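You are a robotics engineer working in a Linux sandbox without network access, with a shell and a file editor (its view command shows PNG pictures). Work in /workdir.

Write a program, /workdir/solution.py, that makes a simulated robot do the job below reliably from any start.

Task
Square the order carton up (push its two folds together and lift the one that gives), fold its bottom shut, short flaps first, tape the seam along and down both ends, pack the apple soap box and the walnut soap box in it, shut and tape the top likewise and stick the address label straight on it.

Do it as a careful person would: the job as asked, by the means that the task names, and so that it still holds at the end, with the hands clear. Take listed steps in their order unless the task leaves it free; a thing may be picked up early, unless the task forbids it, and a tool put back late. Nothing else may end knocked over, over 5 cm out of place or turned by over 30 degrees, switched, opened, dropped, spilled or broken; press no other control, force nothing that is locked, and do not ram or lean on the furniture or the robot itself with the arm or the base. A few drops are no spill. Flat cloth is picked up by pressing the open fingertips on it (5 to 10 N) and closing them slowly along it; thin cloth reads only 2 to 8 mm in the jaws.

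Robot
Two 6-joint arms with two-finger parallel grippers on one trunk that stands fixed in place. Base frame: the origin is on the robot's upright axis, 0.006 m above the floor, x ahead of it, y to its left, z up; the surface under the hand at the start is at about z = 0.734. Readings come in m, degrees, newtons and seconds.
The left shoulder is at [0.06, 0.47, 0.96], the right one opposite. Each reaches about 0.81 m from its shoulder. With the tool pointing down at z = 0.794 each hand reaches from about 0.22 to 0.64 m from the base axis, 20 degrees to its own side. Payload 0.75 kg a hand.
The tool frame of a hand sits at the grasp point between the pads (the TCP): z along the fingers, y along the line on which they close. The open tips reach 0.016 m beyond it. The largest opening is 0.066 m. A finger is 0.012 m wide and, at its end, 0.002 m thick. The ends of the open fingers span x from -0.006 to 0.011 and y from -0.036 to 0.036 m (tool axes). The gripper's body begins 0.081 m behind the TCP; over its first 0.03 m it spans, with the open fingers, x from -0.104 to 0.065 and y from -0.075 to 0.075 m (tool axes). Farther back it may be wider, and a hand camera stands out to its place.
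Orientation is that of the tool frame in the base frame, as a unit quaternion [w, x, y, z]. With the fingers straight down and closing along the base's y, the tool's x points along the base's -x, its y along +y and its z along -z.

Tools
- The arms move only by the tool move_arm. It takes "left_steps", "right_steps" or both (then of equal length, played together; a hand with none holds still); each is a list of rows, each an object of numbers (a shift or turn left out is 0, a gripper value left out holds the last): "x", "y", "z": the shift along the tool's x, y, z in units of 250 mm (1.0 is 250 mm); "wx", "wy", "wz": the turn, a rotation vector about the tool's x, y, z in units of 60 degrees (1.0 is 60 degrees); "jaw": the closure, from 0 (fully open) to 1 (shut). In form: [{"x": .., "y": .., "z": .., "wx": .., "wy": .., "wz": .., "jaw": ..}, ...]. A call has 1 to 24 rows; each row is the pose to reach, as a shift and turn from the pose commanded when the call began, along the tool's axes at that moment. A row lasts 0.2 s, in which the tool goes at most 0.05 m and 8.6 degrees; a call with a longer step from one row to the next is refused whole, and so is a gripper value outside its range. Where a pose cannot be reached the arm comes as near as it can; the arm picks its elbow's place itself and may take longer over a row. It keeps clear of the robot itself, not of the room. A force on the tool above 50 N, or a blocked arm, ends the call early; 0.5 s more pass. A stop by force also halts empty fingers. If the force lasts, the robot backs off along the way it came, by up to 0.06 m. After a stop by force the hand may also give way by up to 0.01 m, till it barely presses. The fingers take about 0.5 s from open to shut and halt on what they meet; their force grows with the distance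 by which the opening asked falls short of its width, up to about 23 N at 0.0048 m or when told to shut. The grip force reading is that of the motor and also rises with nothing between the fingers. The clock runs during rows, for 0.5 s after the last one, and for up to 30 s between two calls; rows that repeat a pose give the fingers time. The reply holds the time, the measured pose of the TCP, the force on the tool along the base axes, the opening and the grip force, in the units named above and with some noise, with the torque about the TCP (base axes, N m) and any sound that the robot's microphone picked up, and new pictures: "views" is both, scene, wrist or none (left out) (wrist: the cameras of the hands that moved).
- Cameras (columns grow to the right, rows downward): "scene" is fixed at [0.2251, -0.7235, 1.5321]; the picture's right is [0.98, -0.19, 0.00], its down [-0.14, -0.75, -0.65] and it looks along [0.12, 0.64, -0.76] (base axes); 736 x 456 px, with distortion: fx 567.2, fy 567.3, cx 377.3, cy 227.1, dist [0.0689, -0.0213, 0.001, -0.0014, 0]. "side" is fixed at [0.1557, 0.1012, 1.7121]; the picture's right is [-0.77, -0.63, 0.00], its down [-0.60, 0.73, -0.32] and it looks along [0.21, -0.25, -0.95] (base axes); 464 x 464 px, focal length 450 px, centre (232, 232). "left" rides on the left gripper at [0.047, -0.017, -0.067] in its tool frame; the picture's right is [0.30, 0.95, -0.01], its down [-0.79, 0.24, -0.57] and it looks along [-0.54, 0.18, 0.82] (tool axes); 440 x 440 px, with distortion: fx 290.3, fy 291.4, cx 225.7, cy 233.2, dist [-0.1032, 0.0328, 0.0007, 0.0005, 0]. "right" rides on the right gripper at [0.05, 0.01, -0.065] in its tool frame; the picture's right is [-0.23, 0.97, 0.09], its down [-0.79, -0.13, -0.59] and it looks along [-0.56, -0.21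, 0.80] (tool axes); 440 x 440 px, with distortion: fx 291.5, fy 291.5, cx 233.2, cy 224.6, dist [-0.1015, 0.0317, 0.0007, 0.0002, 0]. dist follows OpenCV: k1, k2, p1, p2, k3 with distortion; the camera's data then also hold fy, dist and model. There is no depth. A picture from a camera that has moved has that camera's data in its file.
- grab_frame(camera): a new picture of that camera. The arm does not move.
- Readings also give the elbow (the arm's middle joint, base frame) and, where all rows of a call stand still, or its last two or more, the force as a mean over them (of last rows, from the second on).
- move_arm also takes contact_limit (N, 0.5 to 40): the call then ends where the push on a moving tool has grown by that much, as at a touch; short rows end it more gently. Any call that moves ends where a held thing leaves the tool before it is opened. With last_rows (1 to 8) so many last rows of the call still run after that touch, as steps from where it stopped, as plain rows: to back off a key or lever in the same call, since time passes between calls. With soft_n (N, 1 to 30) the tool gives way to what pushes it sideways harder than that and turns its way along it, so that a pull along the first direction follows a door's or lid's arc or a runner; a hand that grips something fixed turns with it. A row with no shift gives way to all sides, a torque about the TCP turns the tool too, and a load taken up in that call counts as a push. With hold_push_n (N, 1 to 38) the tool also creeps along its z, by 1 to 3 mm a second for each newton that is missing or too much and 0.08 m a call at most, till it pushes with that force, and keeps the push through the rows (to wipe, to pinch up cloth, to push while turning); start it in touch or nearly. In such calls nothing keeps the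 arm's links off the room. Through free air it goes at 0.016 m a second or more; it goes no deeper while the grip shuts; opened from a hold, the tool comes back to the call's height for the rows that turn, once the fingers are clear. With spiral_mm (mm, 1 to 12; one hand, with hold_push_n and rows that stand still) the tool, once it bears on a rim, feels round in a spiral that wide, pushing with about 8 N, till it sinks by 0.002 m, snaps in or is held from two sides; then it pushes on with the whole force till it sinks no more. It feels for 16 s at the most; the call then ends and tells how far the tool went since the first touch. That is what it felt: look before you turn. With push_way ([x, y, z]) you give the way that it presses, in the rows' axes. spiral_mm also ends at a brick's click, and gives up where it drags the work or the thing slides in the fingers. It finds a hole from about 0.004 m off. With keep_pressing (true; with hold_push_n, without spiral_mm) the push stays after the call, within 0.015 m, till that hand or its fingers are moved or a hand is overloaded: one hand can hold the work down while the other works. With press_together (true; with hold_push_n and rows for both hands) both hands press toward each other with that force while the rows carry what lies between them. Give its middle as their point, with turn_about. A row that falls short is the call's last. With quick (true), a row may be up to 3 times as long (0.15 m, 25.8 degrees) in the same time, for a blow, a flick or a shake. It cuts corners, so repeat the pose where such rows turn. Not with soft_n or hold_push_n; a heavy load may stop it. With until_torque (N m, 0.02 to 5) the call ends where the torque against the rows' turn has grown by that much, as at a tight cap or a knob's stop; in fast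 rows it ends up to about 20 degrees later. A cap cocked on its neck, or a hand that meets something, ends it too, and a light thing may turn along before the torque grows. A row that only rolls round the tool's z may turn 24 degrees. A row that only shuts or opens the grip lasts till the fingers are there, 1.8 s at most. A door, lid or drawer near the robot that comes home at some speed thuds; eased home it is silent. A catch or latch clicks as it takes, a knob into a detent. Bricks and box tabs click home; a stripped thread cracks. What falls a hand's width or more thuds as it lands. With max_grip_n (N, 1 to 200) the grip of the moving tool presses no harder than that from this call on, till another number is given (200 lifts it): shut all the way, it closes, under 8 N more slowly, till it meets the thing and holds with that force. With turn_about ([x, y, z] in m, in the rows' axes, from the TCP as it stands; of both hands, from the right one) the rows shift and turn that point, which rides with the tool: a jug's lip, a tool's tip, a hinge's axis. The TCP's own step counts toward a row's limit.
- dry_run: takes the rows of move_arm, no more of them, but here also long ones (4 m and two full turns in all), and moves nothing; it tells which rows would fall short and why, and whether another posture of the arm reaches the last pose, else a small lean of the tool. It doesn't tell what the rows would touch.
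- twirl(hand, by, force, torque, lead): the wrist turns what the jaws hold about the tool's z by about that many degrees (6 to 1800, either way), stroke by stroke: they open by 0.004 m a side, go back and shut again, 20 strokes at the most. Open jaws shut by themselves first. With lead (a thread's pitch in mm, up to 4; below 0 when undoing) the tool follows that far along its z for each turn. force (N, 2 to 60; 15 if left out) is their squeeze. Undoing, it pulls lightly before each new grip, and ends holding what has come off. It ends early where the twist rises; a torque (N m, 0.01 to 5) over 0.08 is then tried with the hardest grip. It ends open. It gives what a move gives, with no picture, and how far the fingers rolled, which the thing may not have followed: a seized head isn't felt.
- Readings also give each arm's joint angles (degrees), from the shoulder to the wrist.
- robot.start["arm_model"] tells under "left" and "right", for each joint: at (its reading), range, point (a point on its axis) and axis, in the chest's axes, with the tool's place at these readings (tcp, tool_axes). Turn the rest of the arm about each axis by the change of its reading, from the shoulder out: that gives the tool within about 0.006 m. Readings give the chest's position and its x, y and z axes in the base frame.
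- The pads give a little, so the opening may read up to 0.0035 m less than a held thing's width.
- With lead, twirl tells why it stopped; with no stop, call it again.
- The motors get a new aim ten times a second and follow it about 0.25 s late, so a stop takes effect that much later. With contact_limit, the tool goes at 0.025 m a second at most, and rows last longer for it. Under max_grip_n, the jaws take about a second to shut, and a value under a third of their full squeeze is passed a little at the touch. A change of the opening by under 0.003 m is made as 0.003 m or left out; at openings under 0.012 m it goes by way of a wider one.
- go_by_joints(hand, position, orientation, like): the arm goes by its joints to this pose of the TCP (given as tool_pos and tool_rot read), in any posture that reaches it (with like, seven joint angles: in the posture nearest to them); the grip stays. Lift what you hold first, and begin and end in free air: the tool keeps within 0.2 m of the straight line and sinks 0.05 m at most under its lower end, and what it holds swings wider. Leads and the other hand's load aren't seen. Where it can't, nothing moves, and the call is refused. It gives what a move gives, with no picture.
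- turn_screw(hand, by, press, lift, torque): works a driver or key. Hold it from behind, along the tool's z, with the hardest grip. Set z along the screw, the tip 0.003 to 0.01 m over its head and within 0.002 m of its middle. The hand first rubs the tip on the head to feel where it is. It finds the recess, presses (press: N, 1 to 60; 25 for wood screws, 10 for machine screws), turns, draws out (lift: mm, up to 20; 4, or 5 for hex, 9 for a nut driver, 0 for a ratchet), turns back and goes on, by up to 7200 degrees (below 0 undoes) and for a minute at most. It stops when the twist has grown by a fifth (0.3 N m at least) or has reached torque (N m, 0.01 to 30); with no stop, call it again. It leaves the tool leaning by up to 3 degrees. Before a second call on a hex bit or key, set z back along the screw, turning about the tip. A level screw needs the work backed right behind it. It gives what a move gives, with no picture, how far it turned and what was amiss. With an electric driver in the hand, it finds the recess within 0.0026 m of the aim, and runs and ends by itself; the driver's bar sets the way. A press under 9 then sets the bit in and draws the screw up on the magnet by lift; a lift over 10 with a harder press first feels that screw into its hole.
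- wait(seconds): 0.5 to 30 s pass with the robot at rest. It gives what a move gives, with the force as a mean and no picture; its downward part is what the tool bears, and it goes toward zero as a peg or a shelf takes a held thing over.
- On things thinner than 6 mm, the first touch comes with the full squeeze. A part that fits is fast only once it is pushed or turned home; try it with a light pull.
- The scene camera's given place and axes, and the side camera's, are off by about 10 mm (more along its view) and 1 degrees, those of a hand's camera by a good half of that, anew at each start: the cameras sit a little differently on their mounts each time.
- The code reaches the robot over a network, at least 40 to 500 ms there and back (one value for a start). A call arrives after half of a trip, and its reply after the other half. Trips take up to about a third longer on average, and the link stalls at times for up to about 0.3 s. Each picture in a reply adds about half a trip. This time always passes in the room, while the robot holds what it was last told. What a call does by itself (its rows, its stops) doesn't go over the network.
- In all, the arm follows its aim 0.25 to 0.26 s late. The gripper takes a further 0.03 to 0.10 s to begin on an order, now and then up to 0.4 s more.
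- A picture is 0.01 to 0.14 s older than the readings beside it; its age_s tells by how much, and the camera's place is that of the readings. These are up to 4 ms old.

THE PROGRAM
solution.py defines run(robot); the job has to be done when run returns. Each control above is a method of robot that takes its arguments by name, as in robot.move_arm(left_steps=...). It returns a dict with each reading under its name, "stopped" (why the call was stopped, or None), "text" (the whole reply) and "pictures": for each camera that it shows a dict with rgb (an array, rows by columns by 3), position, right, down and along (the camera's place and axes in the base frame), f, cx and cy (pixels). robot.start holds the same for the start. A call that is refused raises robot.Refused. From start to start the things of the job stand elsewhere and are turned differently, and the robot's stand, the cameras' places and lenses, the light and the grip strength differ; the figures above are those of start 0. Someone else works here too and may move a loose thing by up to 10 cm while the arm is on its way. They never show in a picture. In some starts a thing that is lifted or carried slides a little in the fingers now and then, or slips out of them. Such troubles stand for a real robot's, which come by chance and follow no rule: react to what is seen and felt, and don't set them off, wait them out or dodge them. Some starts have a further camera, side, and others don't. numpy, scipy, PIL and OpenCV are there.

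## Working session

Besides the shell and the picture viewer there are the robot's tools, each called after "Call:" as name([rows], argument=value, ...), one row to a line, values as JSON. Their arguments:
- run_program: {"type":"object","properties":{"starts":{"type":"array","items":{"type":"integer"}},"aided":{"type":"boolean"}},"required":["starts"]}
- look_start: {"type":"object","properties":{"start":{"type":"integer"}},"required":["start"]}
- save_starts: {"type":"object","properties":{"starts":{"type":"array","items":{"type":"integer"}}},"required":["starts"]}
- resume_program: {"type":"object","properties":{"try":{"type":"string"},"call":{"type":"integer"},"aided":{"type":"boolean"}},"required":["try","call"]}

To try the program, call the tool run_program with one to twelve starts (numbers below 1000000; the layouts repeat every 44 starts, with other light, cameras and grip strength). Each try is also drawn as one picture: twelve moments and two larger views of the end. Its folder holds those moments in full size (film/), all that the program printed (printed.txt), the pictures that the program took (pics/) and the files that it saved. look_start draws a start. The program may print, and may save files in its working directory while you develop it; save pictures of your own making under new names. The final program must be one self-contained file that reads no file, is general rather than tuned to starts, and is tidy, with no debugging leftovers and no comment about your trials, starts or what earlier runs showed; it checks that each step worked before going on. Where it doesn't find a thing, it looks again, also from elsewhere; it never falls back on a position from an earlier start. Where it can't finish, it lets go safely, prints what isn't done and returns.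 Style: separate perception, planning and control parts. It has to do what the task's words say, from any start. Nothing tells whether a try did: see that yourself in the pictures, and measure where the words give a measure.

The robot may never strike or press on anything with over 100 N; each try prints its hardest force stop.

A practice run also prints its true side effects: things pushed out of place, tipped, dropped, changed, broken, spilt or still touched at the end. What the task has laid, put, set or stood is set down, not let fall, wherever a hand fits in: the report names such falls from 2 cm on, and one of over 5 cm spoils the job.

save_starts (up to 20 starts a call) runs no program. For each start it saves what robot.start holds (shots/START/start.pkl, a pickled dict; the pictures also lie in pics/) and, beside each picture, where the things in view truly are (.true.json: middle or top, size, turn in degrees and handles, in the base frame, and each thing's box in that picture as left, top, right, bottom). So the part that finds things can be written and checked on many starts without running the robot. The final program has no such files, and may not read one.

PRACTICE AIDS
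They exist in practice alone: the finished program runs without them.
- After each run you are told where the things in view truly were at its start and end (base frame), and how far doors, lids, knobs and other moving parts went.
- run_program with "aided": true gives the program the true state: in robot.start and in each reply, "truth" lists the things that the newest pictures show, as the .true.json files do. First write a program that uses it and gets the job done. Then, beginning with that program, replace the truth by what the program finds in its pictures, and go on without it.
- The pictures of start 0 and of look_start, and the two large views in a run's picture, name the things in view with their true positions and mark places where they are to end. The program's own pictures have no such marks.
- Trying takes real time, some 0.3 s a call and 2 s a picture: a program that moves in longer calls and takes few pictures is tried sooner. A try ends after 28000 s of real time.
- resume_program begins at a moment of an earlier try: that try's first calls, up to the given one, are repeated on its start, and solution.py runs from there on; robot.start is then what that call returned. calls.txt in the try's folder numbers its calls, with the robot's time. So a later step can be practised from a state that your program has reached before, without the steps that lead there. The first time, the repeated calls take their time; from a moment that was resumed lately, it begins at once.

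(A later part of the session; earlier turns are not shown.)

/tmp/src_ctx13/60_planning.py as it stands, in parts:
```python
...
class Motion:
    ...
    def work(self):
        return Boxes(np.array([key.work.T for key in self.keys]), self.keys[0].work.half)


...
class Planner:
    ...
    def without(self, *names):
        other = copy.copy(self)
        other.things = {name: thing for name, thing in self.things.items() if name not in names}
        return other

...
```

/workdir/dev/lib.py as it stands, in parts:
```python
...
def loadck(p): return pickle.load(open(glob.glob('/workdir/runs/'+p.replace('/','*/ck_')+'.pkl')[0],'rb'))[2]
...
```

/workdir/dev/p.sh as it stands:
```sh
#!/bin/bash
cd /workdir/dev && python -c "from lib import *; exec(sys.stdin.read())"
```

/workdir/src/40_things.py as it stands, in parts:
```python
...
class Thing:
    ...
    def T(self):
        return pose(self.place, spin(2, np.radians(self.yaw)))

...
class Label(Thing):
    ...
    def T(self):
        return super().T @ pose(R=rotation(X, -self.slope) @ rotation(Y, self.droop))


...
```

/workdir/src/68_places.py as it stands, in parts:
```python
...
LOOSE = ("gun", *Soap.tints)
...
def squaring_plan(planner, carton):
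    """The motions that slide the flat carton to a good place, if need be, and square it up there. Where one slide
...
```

Call:
run_program(starts=[44,62,53,74,49,54,50,56], aided=true)

```text
start 44: the program ran to its end; ended at 1634 s after 719 calls; force stops 0; side effects: none; picture: runs/090_start44/film.png
truly, at the start (base frame, m): order carton middle [0.43, -0.149, 0.736], turned -96.0 degrees; apple soap box middle [0.237, 0.041, 0.749], turned -89.0 degrees; order carton inside top [0.386, -0.144, 0.813], turned -96.0 degrees; walnut soap box middle [0.324, 0.032, 0.749], turned -99.0 degrees; address label middle [0.444, 0.044, 0.81], turned -102.0 degrees; order carton front bottom flap middle [0.342, -0.139, 0.736], turned to 0.0 degrees (shut 90.0, open 0.0); order carton left bottom flap middle [0.349, -0.105, 0.743], turned to 0.0 degrees (shut 90.0, open 0.0); order carton back bottom flap middle [0.325, -0.288, 0.745], turned to 0.0 degrees (shut 90.0, open 0.0); order carton left wall middle [0.434, -0.114, 0.743], turned to 2.0 degrees (shut 90.0, open 0.0); order carton back wall middle [0.413, -0.298, 0.745], turned to 178.0 degrees (shut 90.0, open 0.0); order carton right bottom flap middle [0.325, -0.323, 0.739], turned to -0.0 degrees (shut 90.0, open 0.0); order carton right wall middle [0.409, -0.333, 0.739], turned to 2.0 degrees (shut 90.0, open 0.0); order carton front top flap middle [0.518, -0.159, 0.736], turned to 0.0 degrees (shut 90.0, open 0.0); order carton left top flap middle [0.518, -0.124, 0.743], turned to 0.0 degrees (shut 90.0, open 0.0); order carton back top flap middle [0.501, -0.308, 0.745], turned to 0.0 degrees (shut 90.0, open 0.0); label feeder middle [0.47, 0.039, 0.772], turned -102.0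 degrees
truly, at the end (base frame, m): order carton middle [0.219, -0.105, 0.861], turned -88.0 degrees; apple soap box middle [0.527, 0.356, 0.749], turned -88.0 degrees; order carton inside top [0.296, -0.102, 0.905], turned -88.0 degrees; walnut soap box middle [0.329, 0.312, 0.749], turned -99.0 degrees; address label middle [0.444, 0.044, 0.81], turned -102.0 degrees; order carton left wall middle [0.292, 0.007, 0.861], turned to 87.4 degrees (shut 90.0, open 0.0); order carton right wall middle [0.3, -0.217, 0.861], turned to 87.4 degrees (shut 90.0, open 0.0); order carton left bottom flap middle [0.292, -0.031, 0.905], turned to 93.7 degrees (shut 90.0, open 0.0); order carton right bottom flap middle [0.3, -0.179, 0.905], turned to 93.8 degrees (shut 90.0, open 0.0); order carton right top flap middle [0.3, -0.217, 0.776], turned to 0.3 degrees (shut 90.0, open 0.0); order carton left top flap middle [0.292, 0.007, 0.776], turned to 0.0 degrees (shut 90.0, open 0.0); order carton front bottom flap middle [0.257, -0.103, 0.911], turned to 90.2 degrees (shut 90.0, open 0.0); order carton back bottom flap middle [0.335, -0.107, 0.911], turned to 90.2 degrees (shut 90.0, open 0.0); order carton back wall middle [0.373, -0.106, 0.861], turned to 92.6 degrees (shut 90.0, open 0.0); order carton back top flap middle [0.372, -0.106, 0.772], turned to 1.4 degrees (shut 90.0, open 0.0); order carton front top flap middle [0.22, -0.105, 0.772], turned to 0.7 degrees (shut 90.0, open 0.0)
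truly, parts that move: order carton front bottom flap turns from 90 (shut) to 0 (open) degrees: 0 at the start, 0 to 90.4 on the way, 90.2 at the end; order carton left bottom flap turns from 90 (shut) to 0 (open) degrees: 0 at the start, 0 to 155.8 on the way, 93.7 at the end; order carton back bottom flap turns from 90 (shut) to 0 (open) degrees: 0 at the start, 0 to 90.4 on the way, 90.2 at the end; order carton left wall turns from 90 (shut) to 0 (open) degrees: 2 at the start, 2 to 135 on the way, 87.4 at the end; order carton back wall turns from 90 (shut) to 0 (open) degrees: 178 at the start, 45 to 178 on the way, 92.6 at the end; order carton right bottom flap turns from 90 (shut) to 0 (open) degrees: -0 at the start, -0 to 155.7 on the way, 93.8 at the end; order carton right wall turns from 90 (shut) to 0 (open) degrees: 2 at the start, 2 to 135 on the way, 87.4 at the end; order carton front top flap turns from 90 (shut) to 0 (open) degrees: 0 at the start, -4.6 to 2.8 on the way, 0.7 at the end
step 5 Trouble('no place to work on the carton')
step 5 Trouble("a flap doesn't give")
step 7 Trouble("the carton doesn't get to where it is needed")
step 7 Trouble('no place to work on the carton')
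FAILED in step 7 Trouble('no place to work on the carton')
clock 1631 calls 719 cpu 368

start 62: the program ran to its end; ended at 1620 s after 695 calls; force stops 0; side effects: none; picture: runs/090_start62/film.png
truly, at the start (base frame, m): order carton middle [0.282, -0.131, 0.742], turned -73.0 degrees; apple soap box middle [0.24, 0.169, 0.755], turned -157.0 degrees; order carton inside top [0.24, -0.144, 0.819], turned -73.0 degrees; walnut soap box middle [0.337, 0.15, 0.755], turned 108.0 degrees; address label middle [0.47, 0.073, 0.816], turned -66.0 degrees; order carton left wall middle [0.272, -0.098, 0.749], turned to 2.0 degrees (shut 90.0, open 0.0); order carton left top flap middle [0.353, -0.072, 0.749], turned to 0.0 degrees (shut 90.0, open 0.0); order carton front top flap middle [0.367, -0.104, 0.742], turned to 0.0 degrees (shut 90.0, open 0.0); label feeder middle [0.494, 0.083, 0.778], turned -66.0 degrees; order carton back wall middle [0.327, -0.274, 0.751], turned to 178.0 degrees (shut 90.0, open 0.0); order carton left bottom flap middle [0.191, -0.123, 0.749], turned to 0.0 degrees (shut 90.0, open 0.0); order carton back top flap middle [0.412, -0.248, 0.751], turned to 0.0 degrees (shut 90.0, open 0.0); order carton front bottom flap middle [0.198, -0.158, 0.742], turned to 0.0 degrees (shut 90.0, open 0.0); order carton back bottom flap middle [0.242, -0.301, 0.751], turned to 0.0 degrees (shut 90.0, open 0.0); carton leaflet middle [0.691, -0.242, 0.873], turned -93.0 degrees
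truly, at the end (base frame, m): order carton middle [0.436, -0.073, 0.793], turned -44.0 degrees; address label middle [0.382, -0.124, 0.845], turned -135.0 degrees; red tape gun middle [0.406, -0.495, 0.769], turned -17.0 degrees; order carton back wall middle [0.333, -0.188, 0.793], turned to 92.6 degrees (shut 90.0, open 0.0); order carton back top flap middle [0.36, -0.16, 0.843], turned to 90.4 degrees (shut 90.0, open 0.0); order carton right top flap middle [0.436, -0.183, 0.837], turned to 93.8 degrees (shut 90.0, open 0.0)
truly, parts that move: order carton left wall turns from 90 (shut) to 0 (open) degrees: 2 at the start, 2 to 135 on the way, 87.4 at the end; order carton left top flap turns from 90 (shut) to 0 (open) degrees: 0 at the start, 0 to 155.6 on the way, 93.2 at the end; order carton front top flap turns from 90 (shut) to 0 (open) degrees: 0 at the start, -0.4 to 90.4 on the way, 90.4 at the end; order carton back wall turns from 90 (shut) to 0 (open) degrees: 178 at the start, 45 to 178 on the way, 92.6 at the end; order carton left bottom flap turns from 90 (shut) to 0 (open) degrees: 0 at the start, 0 to 155.3 on the way, 89.8 at the end; order carton back top flap turns from 90 (shut) to 0 (open) degrees: 0 at the start, -1.7 to 90.5 on the way, 90.4 at the end; order carton front bottom flap turns from 90 (shut) to 0 (open) degrees: 0 at the start, 0 to 90.4 on the way, 90.1 at the end; order carton back bottom flap turns from 90 (shut) to 0 (open) degrees: 0 at the start, 0 to 90.4 on the way, 90.1 at the end
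clock 1620 calls 695 cpu 275

start 53: the program ran to its end; ended at 1192 s after 514 calls; force stops 0; side effects: none; picture: runs/090_start53/film.png
truly, at the start (base frame, m): order carton middle [0.3, -0.119, 0.746], turned -89.0 degrees; apple soap box middle [0.318, 0.194, 0.759], turned -1.0 degrees; order carton inside top [0.255, -0.119, 0.822], turned -89.0 degrees; walnut soap box middle [0.387, 0.096, 0.759], turned -13.0 degrees; address label middle [0.518, 0.086, 0.819], turned -118.0 degrees; order carton left wall middle [0.299, -0.083, 0.752], turned to 2.0 degrees (shut 90.0, open 0.0); order carton left top flap middle [0.384, -0.082, 0.752], turned to 0.0 degrees (shut 90.0, open 0.0); order carton front top flap middle [0.388, -0.117, 0.746], turned to 0.0 degrees (shut 90.0, open 0.0); order carton left bottom flap middle [0.214, -0.085, 0.752], turned to 0.0 degrees (shut 90.0, open 0.0); order carton front bottom flap middle [0.211, -0.12, 0.746], turned to 0.0 degrees (shut 90.0, open 0.0); order carton back wall middle [0.302, -0.268, 0.755], turned to 178.0 degrees (shut 90.0, open 0.0); order carton back top flap middle [0.391, -0.267, 0.755], turned to 0.0 degrees (shut 90.0, open 0.0); order carton back bottom flap middle [0.213, -0.27, 0.755], turned to 0.0 degrees (shut 90.0, open 0.0); order carton right wall middle [0.303, -0.304, 0.748], turned to 2.0 degrees (shut 90.0, open 0.0); order carton right top flap middle [0.388, -0.302, 0.748], turned to -0.0 degrees (shut 90.0, open 0.0); order carton right bottom flap middle [0.218, -0.305, 0.748], turned to -0.0 degrees (shut 90.0, open 0.0)
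truly, at the end (base frame, m): order carton middle [0.424, -0.003, 0.796], turned -44.0 degrees; apple soap box middle [0.408, -0.064, 0.765], turned -135.0 degrees; order carton inside top [0.37, -0.058, 0.752], turned -44.0 degrees; walnut soap box middle [0.37, -0.022, 0.765], turned 45.0 degrees; address label middle [0.518, 0.086, 0.819], turned -118.0 degrees; red tape gun middle [0.464, -0.563, 0.773], turned 19.0 degrees
truly, parts that move: order carton left wall turns from 90 (shut) to 0 (open) degrees: 2 at the start, 2 to 135 on the way, 87.5 at the end; order carton left top flap turns from 90 (shut) to 0 (open) degrees: 0 at the start, 0 to 155.1 on the way, 93.3 at the end; order carton front top flap turns from 90 (shut) to 0 (open) degrees: 0 at the start, -3.5 to 0.9 on the way, 0.2 at the end; order carton left bottom flap turns from 90 (shut) to 0 (open) degrees: 0 at the start, 0 to 156.8 on the way, 89.9 at the end; order carton front bottom flap turns from 90 (shut) to 0 (open) degrees: 0 at the start, 0 to 90.5 on the way, 90.2 at the end; order carton back wall turns from 90 (shut) to 0 (open) degrees: 178 at the start, 45 to 178 on the way, 92.5 at the end; order carton back top flap turns from 90 (shut) to 0 (open) degrees: 0 at the start, 0 to 3.9 on the way, 0.1 at the end; order carton back bottom flap turns from 90 (shut) to 0 (open) degrees: 0 at the start, 0 to 90.4 on the way, 90.2 at the end
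step 11 Trouble('no place to work on the carton')
step 11 Trouble('no place to work on the carton')
FAILED in step 11 Trouble('no place to work on the carton')
clock 1186 calls 514 cpu 529

start 74: the program ran to its end; ended at 1525 s after 707 calls; force stops 0; side effects: none; picture: runs/090_start74/film.png
truly, at the start (base frame, m): order carton middle [0.488, -0.145, 0.738], turned -100.0 degrees; apple soap box middle [0.449, 0.081, 0.751], turned -37.0 degrees; order carton inside top [0.445, -0.137, 0.815], turned -100.0 degrees; walnut soap box middle [0.598, -0.018, 0.751], turned 172.0 degrees; address label middle [0.593, 0.104, 0.812], turned -89.0 degrees; order carton front bottom flap middle [0.401, -0.129, 0.738], turned to 0.0 degrees (shut 90.0, open 0.0); order carton left bottom flap middle [0.411, -0.095, 0.745], turned to 0.0 degrees (shut 90.0, open 0.0); order carton back bottom flap middle [0.374, -0.276, 0.747], turned to 0.0 degrees (shut 90.0, open 0.0); order carton right bottom flap middle [0.371, -0.312, 0.741], turned to -0.0 degrees (shut 90.0, open 0.0); order carton left wall middle [0.495, -0.111, 0.745], turned to 2.0 degrees (shut 90.0, open 0.0); order carton back wall middle [0.461, -0.293, 0.747], turned to 178.0 degrees (shut 90.0, open 0.0); order carton right wall middle [0.455, -0.327, 0.741], turned to 2.0 degrees (shut 90.0, open 0.0); label feeder middle [0.619, 0.104, 0.774], turned -89.0 degrees; order carton left top flap middle [0.578, -0.126, 0.745], turned to 0.0 degrees (shut 90.0, open 0.0); order carton front top flap middle [0.576, -0.161, 0.738], turned to 0.0 degrees (shut 90.0, open 0.0); order carton back top flap middle [0.549, -0.309, 0.747], turned to 0.0 degrees (shut 90.0, open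 0.0)
truly, at the end (base frame, m): order carton middle [0.441, -0.004, 0.789], turned -40.0 degrees; address label middle [0.388, -0.059, 0.841], turned -131.0 degrees; red tape gun middle [0.491, -0.545, 0.765], turned -34.0 degrees
truly, parts that move: order carton front bottom flap turns from 90 (shut) to 0 (open) degrees: 0 at the start, -0.4 to 90.4 on the way, 90.1 at the end; order carton left bottom flap turns from 90 (shut) to 0 (open) degrees: 0 at the start, -0.7 to 155.6 on the way, 89.8 at the end; order carton back bottom flap turns from 90 (shut) to 0 (open) degrees: 0 at the start, 0 to 90.4 on the way, 90 at the end; order carton right bottom flap turns from 90 (shut) to 0 (open) degrees: -0 at the start, -0 to 156.3 on the way, 89.7 at the end; order carton left wall turns from 90 (shut) to 0 (open) degrees: 2 at the start, 2 to 135 on the way, 88 at the end; order carton back wall turns from 90 (shut) to 0 (open) degrees: 178 at the start, 45 to 178 on the way, 92 at the end; order carton right wall turns from 90 (shut) to 0 (open) degrees: 2 at the start, 2 to 135 on the way, 88 at the end; order carton left top flap turns from 90 (shut) to 0 (open) degrees: 0 at the start, 0 to 155.1 on the way, 92.7 at the end
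clock 1525 calls 707 cpu 249

start 49: the program ran to its end; ended at 1839 s after 765 calls; force stops 0; side effects: none; picture: runs/090_start49/film.png
truly, at the start (base frame, m): order carton middle [0.353, -0.108, 0.736], turned -81.0 degrees; apple soap box middle [0.256, 0.023, 0.749], turned -175.0 degrees; order carton inside top [0.309, -0.114, 0.812], turned -81.0 degrees; walnut soap box middle [0.271, 0.278, 0.749], turned -24.0 degrees; address label middle [0.446, 0.16, 0.809], turned -87.0 degrees; order carton left wall middle [0.348, -0.073, 0.742], turned to 2.0 degrees (shut 90.0, open 0.0); order carton left bottom flap middle [0.264, -0.086, 0.742], turned to 0.0 degrees (shut 90.0, open 0.0); order carton front bottom flap middle [0.266, -0.121, 0.736], turned to 0.0 degrees (shut 90.0, open 0.0); order carton left top flap middle [0.432, -0.06, 0.742], turned to 0.0 degrees (shut 90.0, open 0.0); order carton front top flap middle [0.441, -0.094, 0.736], turned to 0.0 degrees (shut 90.0, open 0.0); order carton back wall middle [0.376, -0.256, 0.745], turned to 178.0 degrees (shut 90.0, open 0.0); order carton back bottom flap middle [0.288, -0.269, 0.745], turned to 0.0 degrees (shut 90.0, open 0.0); label feeder middle [0.472, 0.161, 0.771], turned -87.0 degrees; order carton back top flap middle [0.464, -0.242, 0.745], turned to 0.0 degrees (shut 90.0, open 0.0); order carton right wall middle [0.382, -0.291, 0.738], turned to 2.0 degrees (shut 90.0, open 0.0); order carton right bottom flap middle [0.298, -0.303, 0.738], turned to -0.0 degrees (shut 90.0, open 0.0)
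truly, at the end (base frame, m): order carton middle [0.46, -0.029, 0.786], turned -43.0 degrees; address label middle [0.4, -0.079, 0.839], turned -134.0 degrees; red tape gun middle [0.385, -0.476, 0.763], turned 54.0 degrees
truly, parts that move: order carton left wall turns from 90 (shut) to 0 (open) degrees: 2 at the start, 2 to 135 on the way, 91.8 at the end; order carton left bottom flap turns from 90 (shut) to 0 (open) degrees: 0 at the start, 0 to 156.1 on the way, 89.9 at the end; order carton front bottom flap turns from 90 (shut) to 0 (open) degrees: 0 at the start, 0 to 90.5 on the way, 90.1 at the end; order carton left top flap turns from 90 (shut) to 0 (open) degrees: 0 at the start, 0 to 155.5 on the way, 96.4 at the end; order carton front top flap turns from 90 (shut) to 0 (open) degrees: 0 at the start, -0.9 to 90.5 on the way, 90.4 at the end; order carton back wall turns from 90 (shut) to 0 (open) degrees: 178 at the start, 45 to 178 on the way, 88.2 at the end; order carton back bottom flap turns from 90 (shut) to 0 (open) degrees: 0 at the start, 0 to 90.5 on the way, 90 at the end; order carton back top flap turns from 90 (shut) to 0 (open) degrees: 0 at the start, -0.1 to 90.7 on the way, 90.5 at the end
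step 9 Trouble('stopped in row 8 (left hand): the held thing left the tool; the commanded pose is now the m
clock 1839 calls 765 cpu 261

start 54: the program ran to its end; ended at 1602 s after 778 calls; force stops 0; side effects: none; picture: runs/090_start54/film.png
truly, at the start (base frame, m): order carton middle [0.397, -0.128, 0.745], turned -81.0 degrees; apple soap box middle [0.311, 0.205, 0.758], turned 55.0 degrees; order carton inside top [0.352, -0.135, 0.822], turned -81.0 degrees; walnut soap box middle [0.279, 0.048, 0.758], turned -10.0 degrees; address label middle [0.508, 0.094, 0.819], turned -114.0 degrees; order carton left bottom flap middle [0.307, -0.106, 0.752], turned to 0.0 degrees (shut 90.0, open 0.0); order carton front bottom flap middle [0.309, -0.141, 0.745], turned to 0.0 degrees (shut 90.0, open 0.0); order carton left wall middle [0.391, -0.093, 0.752], turned to 2.0 degrees (shut 90.0, open 0.0); order carton back bottom flap middle [0.332, -0.29, 0.754], turned to 0.0 degrees (shut 90.0, open 0.0); order carton left top flap middle [0.475, -0.08, 0.752], turned to 0.0 degrees (shut 90.0, open 0.0); order carton back wall middle [0.419, -0.276, 0.754], turned to 178.0 degrees (shut 90.0, open 0.0); order carton front top flap middle [0.484, -0.114, 0.745], turned to 0.0 degrees (shut 90.0, open 0.0); order carton right bottom flap middle [0.341, -0.324, 0.748], turned to -0.0 degrees (shut 90.0, open 0.0); order carton right wall middle [0.425, -0.311, 0.748], turned to 2.0 degrees (shut 90.0, open 0.0); label feeder middle [0.532, 0.084, 0.781], turned -114.0 degrees; order carton back top flap middle [0.507, -0.263, 0.754], turned to 0.0 degrees (shut 90.0, open 0.0)
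truly, at the end (base frame, m): order carton middle [0.446, -0.039, 0.796], turned -44.0 degrees; address label middle [0.387, -0.089, 0.848], turned -135.0 degrees; red tape gun middle [0.429, -0.481, 0.772], turned 30.0 degrees
truly, parts that move: order carton left bottom flap turns from 90 (shut) to 0 (open) degrees: 0 at the start, 0 to 155.9 on the way, 89.8 at the end; order carton front bottom flap turns from 90 (shut) to 0 (open) degrees: 0 at the start, 0 to 90.4 on the way, 90.1 at the end; order carton left wall turns from 90 (shut) to 0 (open) degrees: 2 at the start, 2 to 135 on the way, 87.4 at the end; order carton back bottom flap turns from 90 (shut) to 0 (open) degrees: 0 at the start, 0 to 90.4 on the way, 90 at the end; order carton left top flap turns from 90 (shut) to 0 (open) degrees: 0 at the start, 0 to 155.9 on the way, 93.2 at the end; order carton back wall turns from 90 (shut) to 0 (open) degrees: 178 at the start, 45 to 178 on the way, 92.6 at the end; order carton front top flap turns from 90 (shut) to 0 (open) degrees: 0 at the start, -0.1 to 90.4 on the way, 90.4 at the end; order carton right bottom flap turns from 90 (shut) to 0 (open) degrees: -0 at the start, -0 to 156 on the way, 89.7 at the end
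step 1 Trouble('no way to move the apple')
clock 1602 calls 778 cpu 251

start 50: the program did not end by itself; ended at 122 s after 58 calls; force stops 0; side effects: none; picture: runs/090_start50/film.png
truly, at the start (base frame, m): order carton middle [0.386, -0.133, 0.744], turned -97.0 degrees; apple soap box middle [0.368, 0.043, 0.757], turned -89.0 degrees; order carton inside top [0.342, -0.127, 0.82], turned -97.0 degrees; walnut soap box middle [0.308, 0.154, 0.757], turned 71.0 degrees; address label middle [0.511, 0.099, 0.817], turned -94.0 degrees; order carton left bottom flap middle [0.306, -0.087, 0.75], turned to 0.0 degrees (shut 90.0, open 0.0); order carton front bottom flap middle [0.298, -0.122, 0.744], turned to 0.0 degrees (shut 90.0, open 0.0); order carton left wall middle [0.391, -0.098, 0.75], turned to 2.0 degrees (shut 90.0, open 0.0); order carton back bottom flap middle [0.278, -0.27, 0.753], turned to 0.0 degrees (shut 90.0, open 0.0); order carton back wall middle [0.366, -0.282, 0.753], turned to 178.0 degrees (shut 90.0, open 0.0); order carton left top flap middle [0.475, -0.109, 0.75], turned to 0.0 degrees (shut 90.0, open 0.0); order carton front top flap middle [0.474, -0.145, 0.744], turned to 0.0 degrees (shut 90.0, open 0.0); order carton right bottom flap middle [0.278, -0.306, 0.746], turned to -0.0 degrees (shut 90.0, open 0.0); order carton right wall middle [0.362, -0.317, 0.746], turned to 2.0 degrees (shut 90.0, open 0.0); order carton back top flap middle [0.455, -0.293, 0.753], turned to 0.0 degrees (shut 90.0, open 0.0); order carton right top flap middle [0.446, -0.328, 0.746], turned to -0.0 degrees (shut 90.0, open 0.0)
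truly, at the end (base frame, m): order carton middle [0.386, -0.133, 0.744], turned -97.0 degrees; apple soap box middle [0.368, 0.043, 0.757], turned -89.0 degrees; order carton inside top [0.342, -0.127, 0.82], turned -97.0 degrees; walnut soap box middle [0.308, 0.154, 0.757], turned 71.0 degrees; address label middle [0.511, 0.099, 0.817], turned -94.0 degrees; red tape gun middle [0.376, -0.535, 0.771], turned 60.0 degrees; order carton right bottom flap middle [0.278, -0.306, 0.746], turned to -0.0 degrees (shut 90.0, open 0.0); order carton right wall middle [0.362, -0.317, 0.746], turned to 2.0 degrees (shut 90.0, open 0.0); order carton back bottom flap middle [0.278, -0.27, 0.753], turned to 0.0 degrees (shut 90.0, open 0.0); order carton back wall middle [0.366, -0.282, 0.753], turned to 178.0 degrees (shut 90.0, open 0.0); order carton right top flap middle [0.446, -0.328, 0.746], turned to -0.0 degrees (shut 90.0, open 0.0); order carton back top flap middle [0.455, -0.293, 0.753], turned to 0.0 degrees (shut 90.0, open 0.0)
truly, parts that move: order carton left bottom flap turns from 90 (shut) to 0 (open) degrees: 0 at the start, 0 to 0 on the way, 0 at the end; order carton front bottom flap turns from 90 (shut) to 0 (open) degrees: 0 at the start, 0 to 0 on the way, 0 at the end; order carton left wall turns from 90 (shut) to 0 (open) degrees: 2 at the start, 2 to 2 on the way, 2 at the end; order carton back bottom flap turns from 90 (shut) to 0 (open) degrees: 0 at the start, 0 to 0 on the way, 0 at the end; order carton back wall turns from 90 (shut) to 0 (open) degrees: 178 at the start, 178 to 178 on the way, 178 at the end; order carton left top flap turns from 90 (shut) to 0 (open) degrees: 0 at the start, 0 to 0 on the way, 0 at the end; order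 carton front top flap turns from 90 (shut) to 0 (open) degrees: 0 at the start, 0 to 0 on the way, 0 at the end; order carton right bottom flap turns from 90 (shut) to 0 (open) degrees: -0 at the start, -0 to -0 on the way, -0 at the end

start 56: the program ran to its end; ended at 1648 s after 792 calls; force stops 0; side effects: none; picture: runs/090_start56/film.png
truly, at the start (base frame, m): apple soap box middle [0.407, 0.004, 0.745], turned 90.0 degrees; order carton inside top [0.376, -0.283, 0.808], turned -76.0 degrees; walnut soap box middle [0.506, 0.127, 0.745], turned -142.0 degrees; address label middle [0.602, 0.031, 0.805], turned -80.0 degrees; label feeder middle [0.628, 0.035, 0.767], turned -80.0 degrees; order carton left bottom flap middle [0.328, -0.259, 0.738], turned to 0.0 degrees (shut 90.0, open 0.0); order carton left wall middle [0.411, -0.238, 0.738], turned to 2.0 degrees (shut 90.0, open 0.0); order carton front bottom flap middle [0.333, -0.294, 0.732], turned to 0.0 degrees (shut 90.0, open 0.0); order carton left top flap middle [0.493, -0.218, 0.738], turned to 0.0 degrees (shut 90.0, open 0.0); order carton front top flap middle [0.505, -0.251, 0.732], turned to 0.0 degrees (shut 90.0, open 0.0); order carton back bottom flap middle [0.369, -0.439, 0.741], turned to 0.0 degrees (shut 90.0, open 0.0); order carton back wall middle [0.455, -0.418, 0.741], turned to 178.0 degrees (shut 90.0, open 0.0); order carton right bottom flap middle [0.381, -0.473, 0.734], turned to -0.0 degrees (shut 90.0, open 0.0); order carton right wall middle [0.464, -0.452, 0.734], turned to 2.0 degrees (shut 90.0, open 0.0); order carton back top flap middle [0.542, -0.396, 0.741], turned to 0.0 degrees (shut 90.0, open 0.0)
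truly, at the end (base frame, m): order carton middle [0.471, -0.035, 0.782], turned -45.0 degrees; address label middle [0.412, -0.089, 0.834], turned -137.0 degrees; red tape gun middle [0.432, -0.603, 0.759], turned -28.0 degrees
truly, parts that move: order carton left bottom flap turns from 90 (shut) to 0 (open) degrees: 0 at the start, 0 to 156.1 on the way, 89.9 at the end; order carton left wall turns from 90 (shut) to 0 (open) degrees: 2 at the start, 2 to 135 on the way, 89 at the end; order carton front bottom flap turns from 90 (shut) to 0 (open) degrees: 0 at the start, 0 to 90.7 on the way, 90.2 at the end; order carton left top flap turns from 90 (shut) to 0 (open) degrees: 0 at the start, 0 to 156 on the way, 95.7 at the end; order carton front top flap turns from 90 (shut) to 0 (open) degrees: 0 at the start, -0.7 to 90.7 on the way, 90.6 at the end; order carton back bottom flap turns from 90 (shut) to 0 (open) degrees: 0 at the start, 0 to 90.6 on the way, 90.1 at the end; order carton back wall turns from 90 (shut) to 0 (open) degrees: 178 at the start, 45 to 178 on the way, 91 at the end; order carton right bottom flap turns from 90 (shut) to 0 (open) degrees: -0 at the start, -0 to 155.9 on the way, 89.8 at the end
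step 5 Trouble('stopped in row 9 (right hand): the held thing left the tool; the commanded pose is now the 
clock 1648 calls 792 cpu 257
```

```bash
cd /workdir; ls -la --time-style=full-iso runs/090_start50 | cut -c25-120; tail -5 runs/090_start50/printed.txt; tail -4 runs/090_start50/dbg.txt | cut -c1-200; tail -3 runs/090_start50/calls.txt | cut -c1-200; free -m; nproc; cat /sys/fs/cgroup/memory.max /sys/fs/cgroup/memory.events /sys/fs/cgroup/memory.peak 2>/dev/null; dmesg 2>/dev/null | tail -3
```

```text
nt    4096 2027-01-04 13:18:42.095038966 +0000 .
nt    4096 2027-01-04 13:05:13.655004868 +0000 ..
nt    1173 1970-01-01 00:00:00.000000000 +0000 calls.txt
nt    9632 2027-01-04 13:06:52.581196134 +0000 ck_1.pkl
nt  909619 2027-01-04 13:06:22.207007759 +0000 d046_carton.jpg
nt  175861 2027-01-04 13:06:48.512742104 +0000 d058_apple.jpg
nt  201948 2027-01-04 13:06:45.800001903 +0000 d058_feeder.jpg
nt  213520 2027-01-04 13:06:46.887008800 +0000 d058_gun.jpg
nt  290791 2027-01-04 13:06:44.619142349 +0000 d058_leaflet.jpg
nt  169553 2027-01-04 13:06:50.727008962 +0000 d058_walnut.jpg
nt    1252 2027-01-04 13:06:52.581196134 +0000 dbg.txt
nt    4096 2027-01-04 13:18:41.487038941 +0000 film
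nt 1646901 1970-01-01 00:00:00.000000000 +0000 film.png
nt 6077900 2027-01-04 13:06:43.071782032 +0000 log.pkl
nt    4096 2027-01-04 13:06:38.920367783 +0000 pics
nt       0 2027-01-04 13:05:00.456147406 +0000 printed.txt
nt  149257 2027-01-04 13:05:00.002317111 +0000 solution.py
58 122s   see walnut {'x': 0.303, 'y': 0.157, 'yaw': 71.3, 'table': 0.745} agr [(0.79, 74), (0.87, 68), (0.68, 84), (0.86, 68), (0.0, 0)] res 0.74 err [-5.  3.  3.] 0.3
58 122s edge [ 0.999  0.195 -0.052  0.   ]
58 122s CK 1
58 122s ===== 1 make room
56 115.3 s grab_frame
57 120.7 s move_arm
58 121.5 s go_by_joints
               total        used        free      shared  buff/cache   available
Mem:            3984         390        2877          13         958        3594
Swap:              0           0           0
2
```

```bash
cd /workdir; ls -lt --time-style=full-iso runs/090_start44/pics | awk '{print $7,$9}' | tac | sed -n '40,70p' | grep png | cut -c1-8,19- | tr '\n' ' '; dev/p.sh <<'EOF'
import cProfile,pstats,time,resource
j=loadck('090_start50/1'); P=j.planner
pr=cProfile.Profile(); pr.enable(); t=time.time()
ms=squaring_plan(P.without(*LOOSE), j.things['carton']); pr.disable(); print(time.time()-t,[m.cost for m in ms], ms[-1].keys[0].work.T[0,:2,3], resource.getrusage(0).ru_maxrss)
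import io; s=io.StringIO(); pstats.Stats(pr,stream=s).sort_stats('cumtime').print_stats(28); print('\n'.join(l[:46]+l[46:].split('/')[-1] for l in s.getvalue().split('\n')[6:]))
EOF
```

```text
00:00:00 706_right.png 00:00:00 705_left.png 00:00:00 704_side.png 00:00:00 703_scene.png 00:00:00 698_side.png 00:00:00 697_scene.png 00:00:00 696_side.png 00:00:00 695_scene.png 00:00:00 694_right.png 00:00:00 692_side.png 00:00:00 691_scene.png 00:00:00 690_side.png 00:00:00 689_scene.png 00:00:00 688_side.png 00:00:00 687_scene.png 24.873334407806396 [np.float64(1.111756748027489), np.float64(2.0448043376182543), np.float64(2.4355488192262835)] [ 0.3597 -0.143 ] 105500
        1    0.000    0.000   24.873   24.873 68_places.py:39(squaring_plan)
       24    0.039    0.002   24.779    1.032 60_planning.py:192(best_on)
       24    0.001    0.000   21.387    0.891 <string>:31(options)
     1240    0.028    0.000   21.386    0.017 60_planning.py:176(options)
        3    0.000    0.000   17.809    5.936 68_places.py:45(afterward)
        6    0.000    0.000   17.809    2.968 68_places.py:47(<genexpr>)
        3    0.000    0.000   17.809    5.936 {built-in method builtins.next}
   190/30    0.000    0.000   17.809    0.594 {built-in method builtins.all}
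       16    0.000    0.000   17.809    1.113 68_places.py:48(<genexpr>)
       10    0.000    0.000   17.809    1.781 68_places.py:26(can_stand_up)
     1538    0.063    0.000   17.539    0.011 60_planning.py:163(feasible)
     4846    0.030    0.000   16.275    0.003 60_planning.py:69(alternatives)
90320/80068    0.035    0.000   14.214    0.000 {built-in method builtins.sorted}
     3760    0.226    0.000   11.367    0.003 66_skills2.py:8(handling)
     4031    0.036    0.000    6.739    0.002 60_planning.py:146(tightness)
    56400    0.917    0.000    5.775    0.000 66_skills2.py:27(key)
19180/9218    0.010    0.000    5.499    0.001 {built-in method builtins.min}
      432    0.042    0.000    4.497    0.010 65_skills.py:78(squaring)
    14843    2.218    0.000    4.078    0.000 10_geometry.py:159(clearance)
    77344    0.483    0.000    3.974    0.000 60_planning.py:30(to)
    12528    0.287    0.000    3.618    0.000 65_skills.py:88(key)
       24    0.000    0.000    3.354    0.140 60_planning.py:189(best)
   726702    1.373    0.000    3.300    0.000 10_geometry.py:66(pose)
     8902    0.023    0.000    2.965    0.000 60_planning.py:152(<genexpr>)
    72768    0.152    0.000    2.560    0.000 10_geometry.py:123(steps)
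    12093    0.019    0.000    2.364    0.000 60_planning.py:150(<genexpr>)
     9742    0.068    0.000    2.345    0.000 20_robot.py:98(boxes)
   112800    0.204    0.000    1.922    0.000 10_geometry.py:85(about)
```

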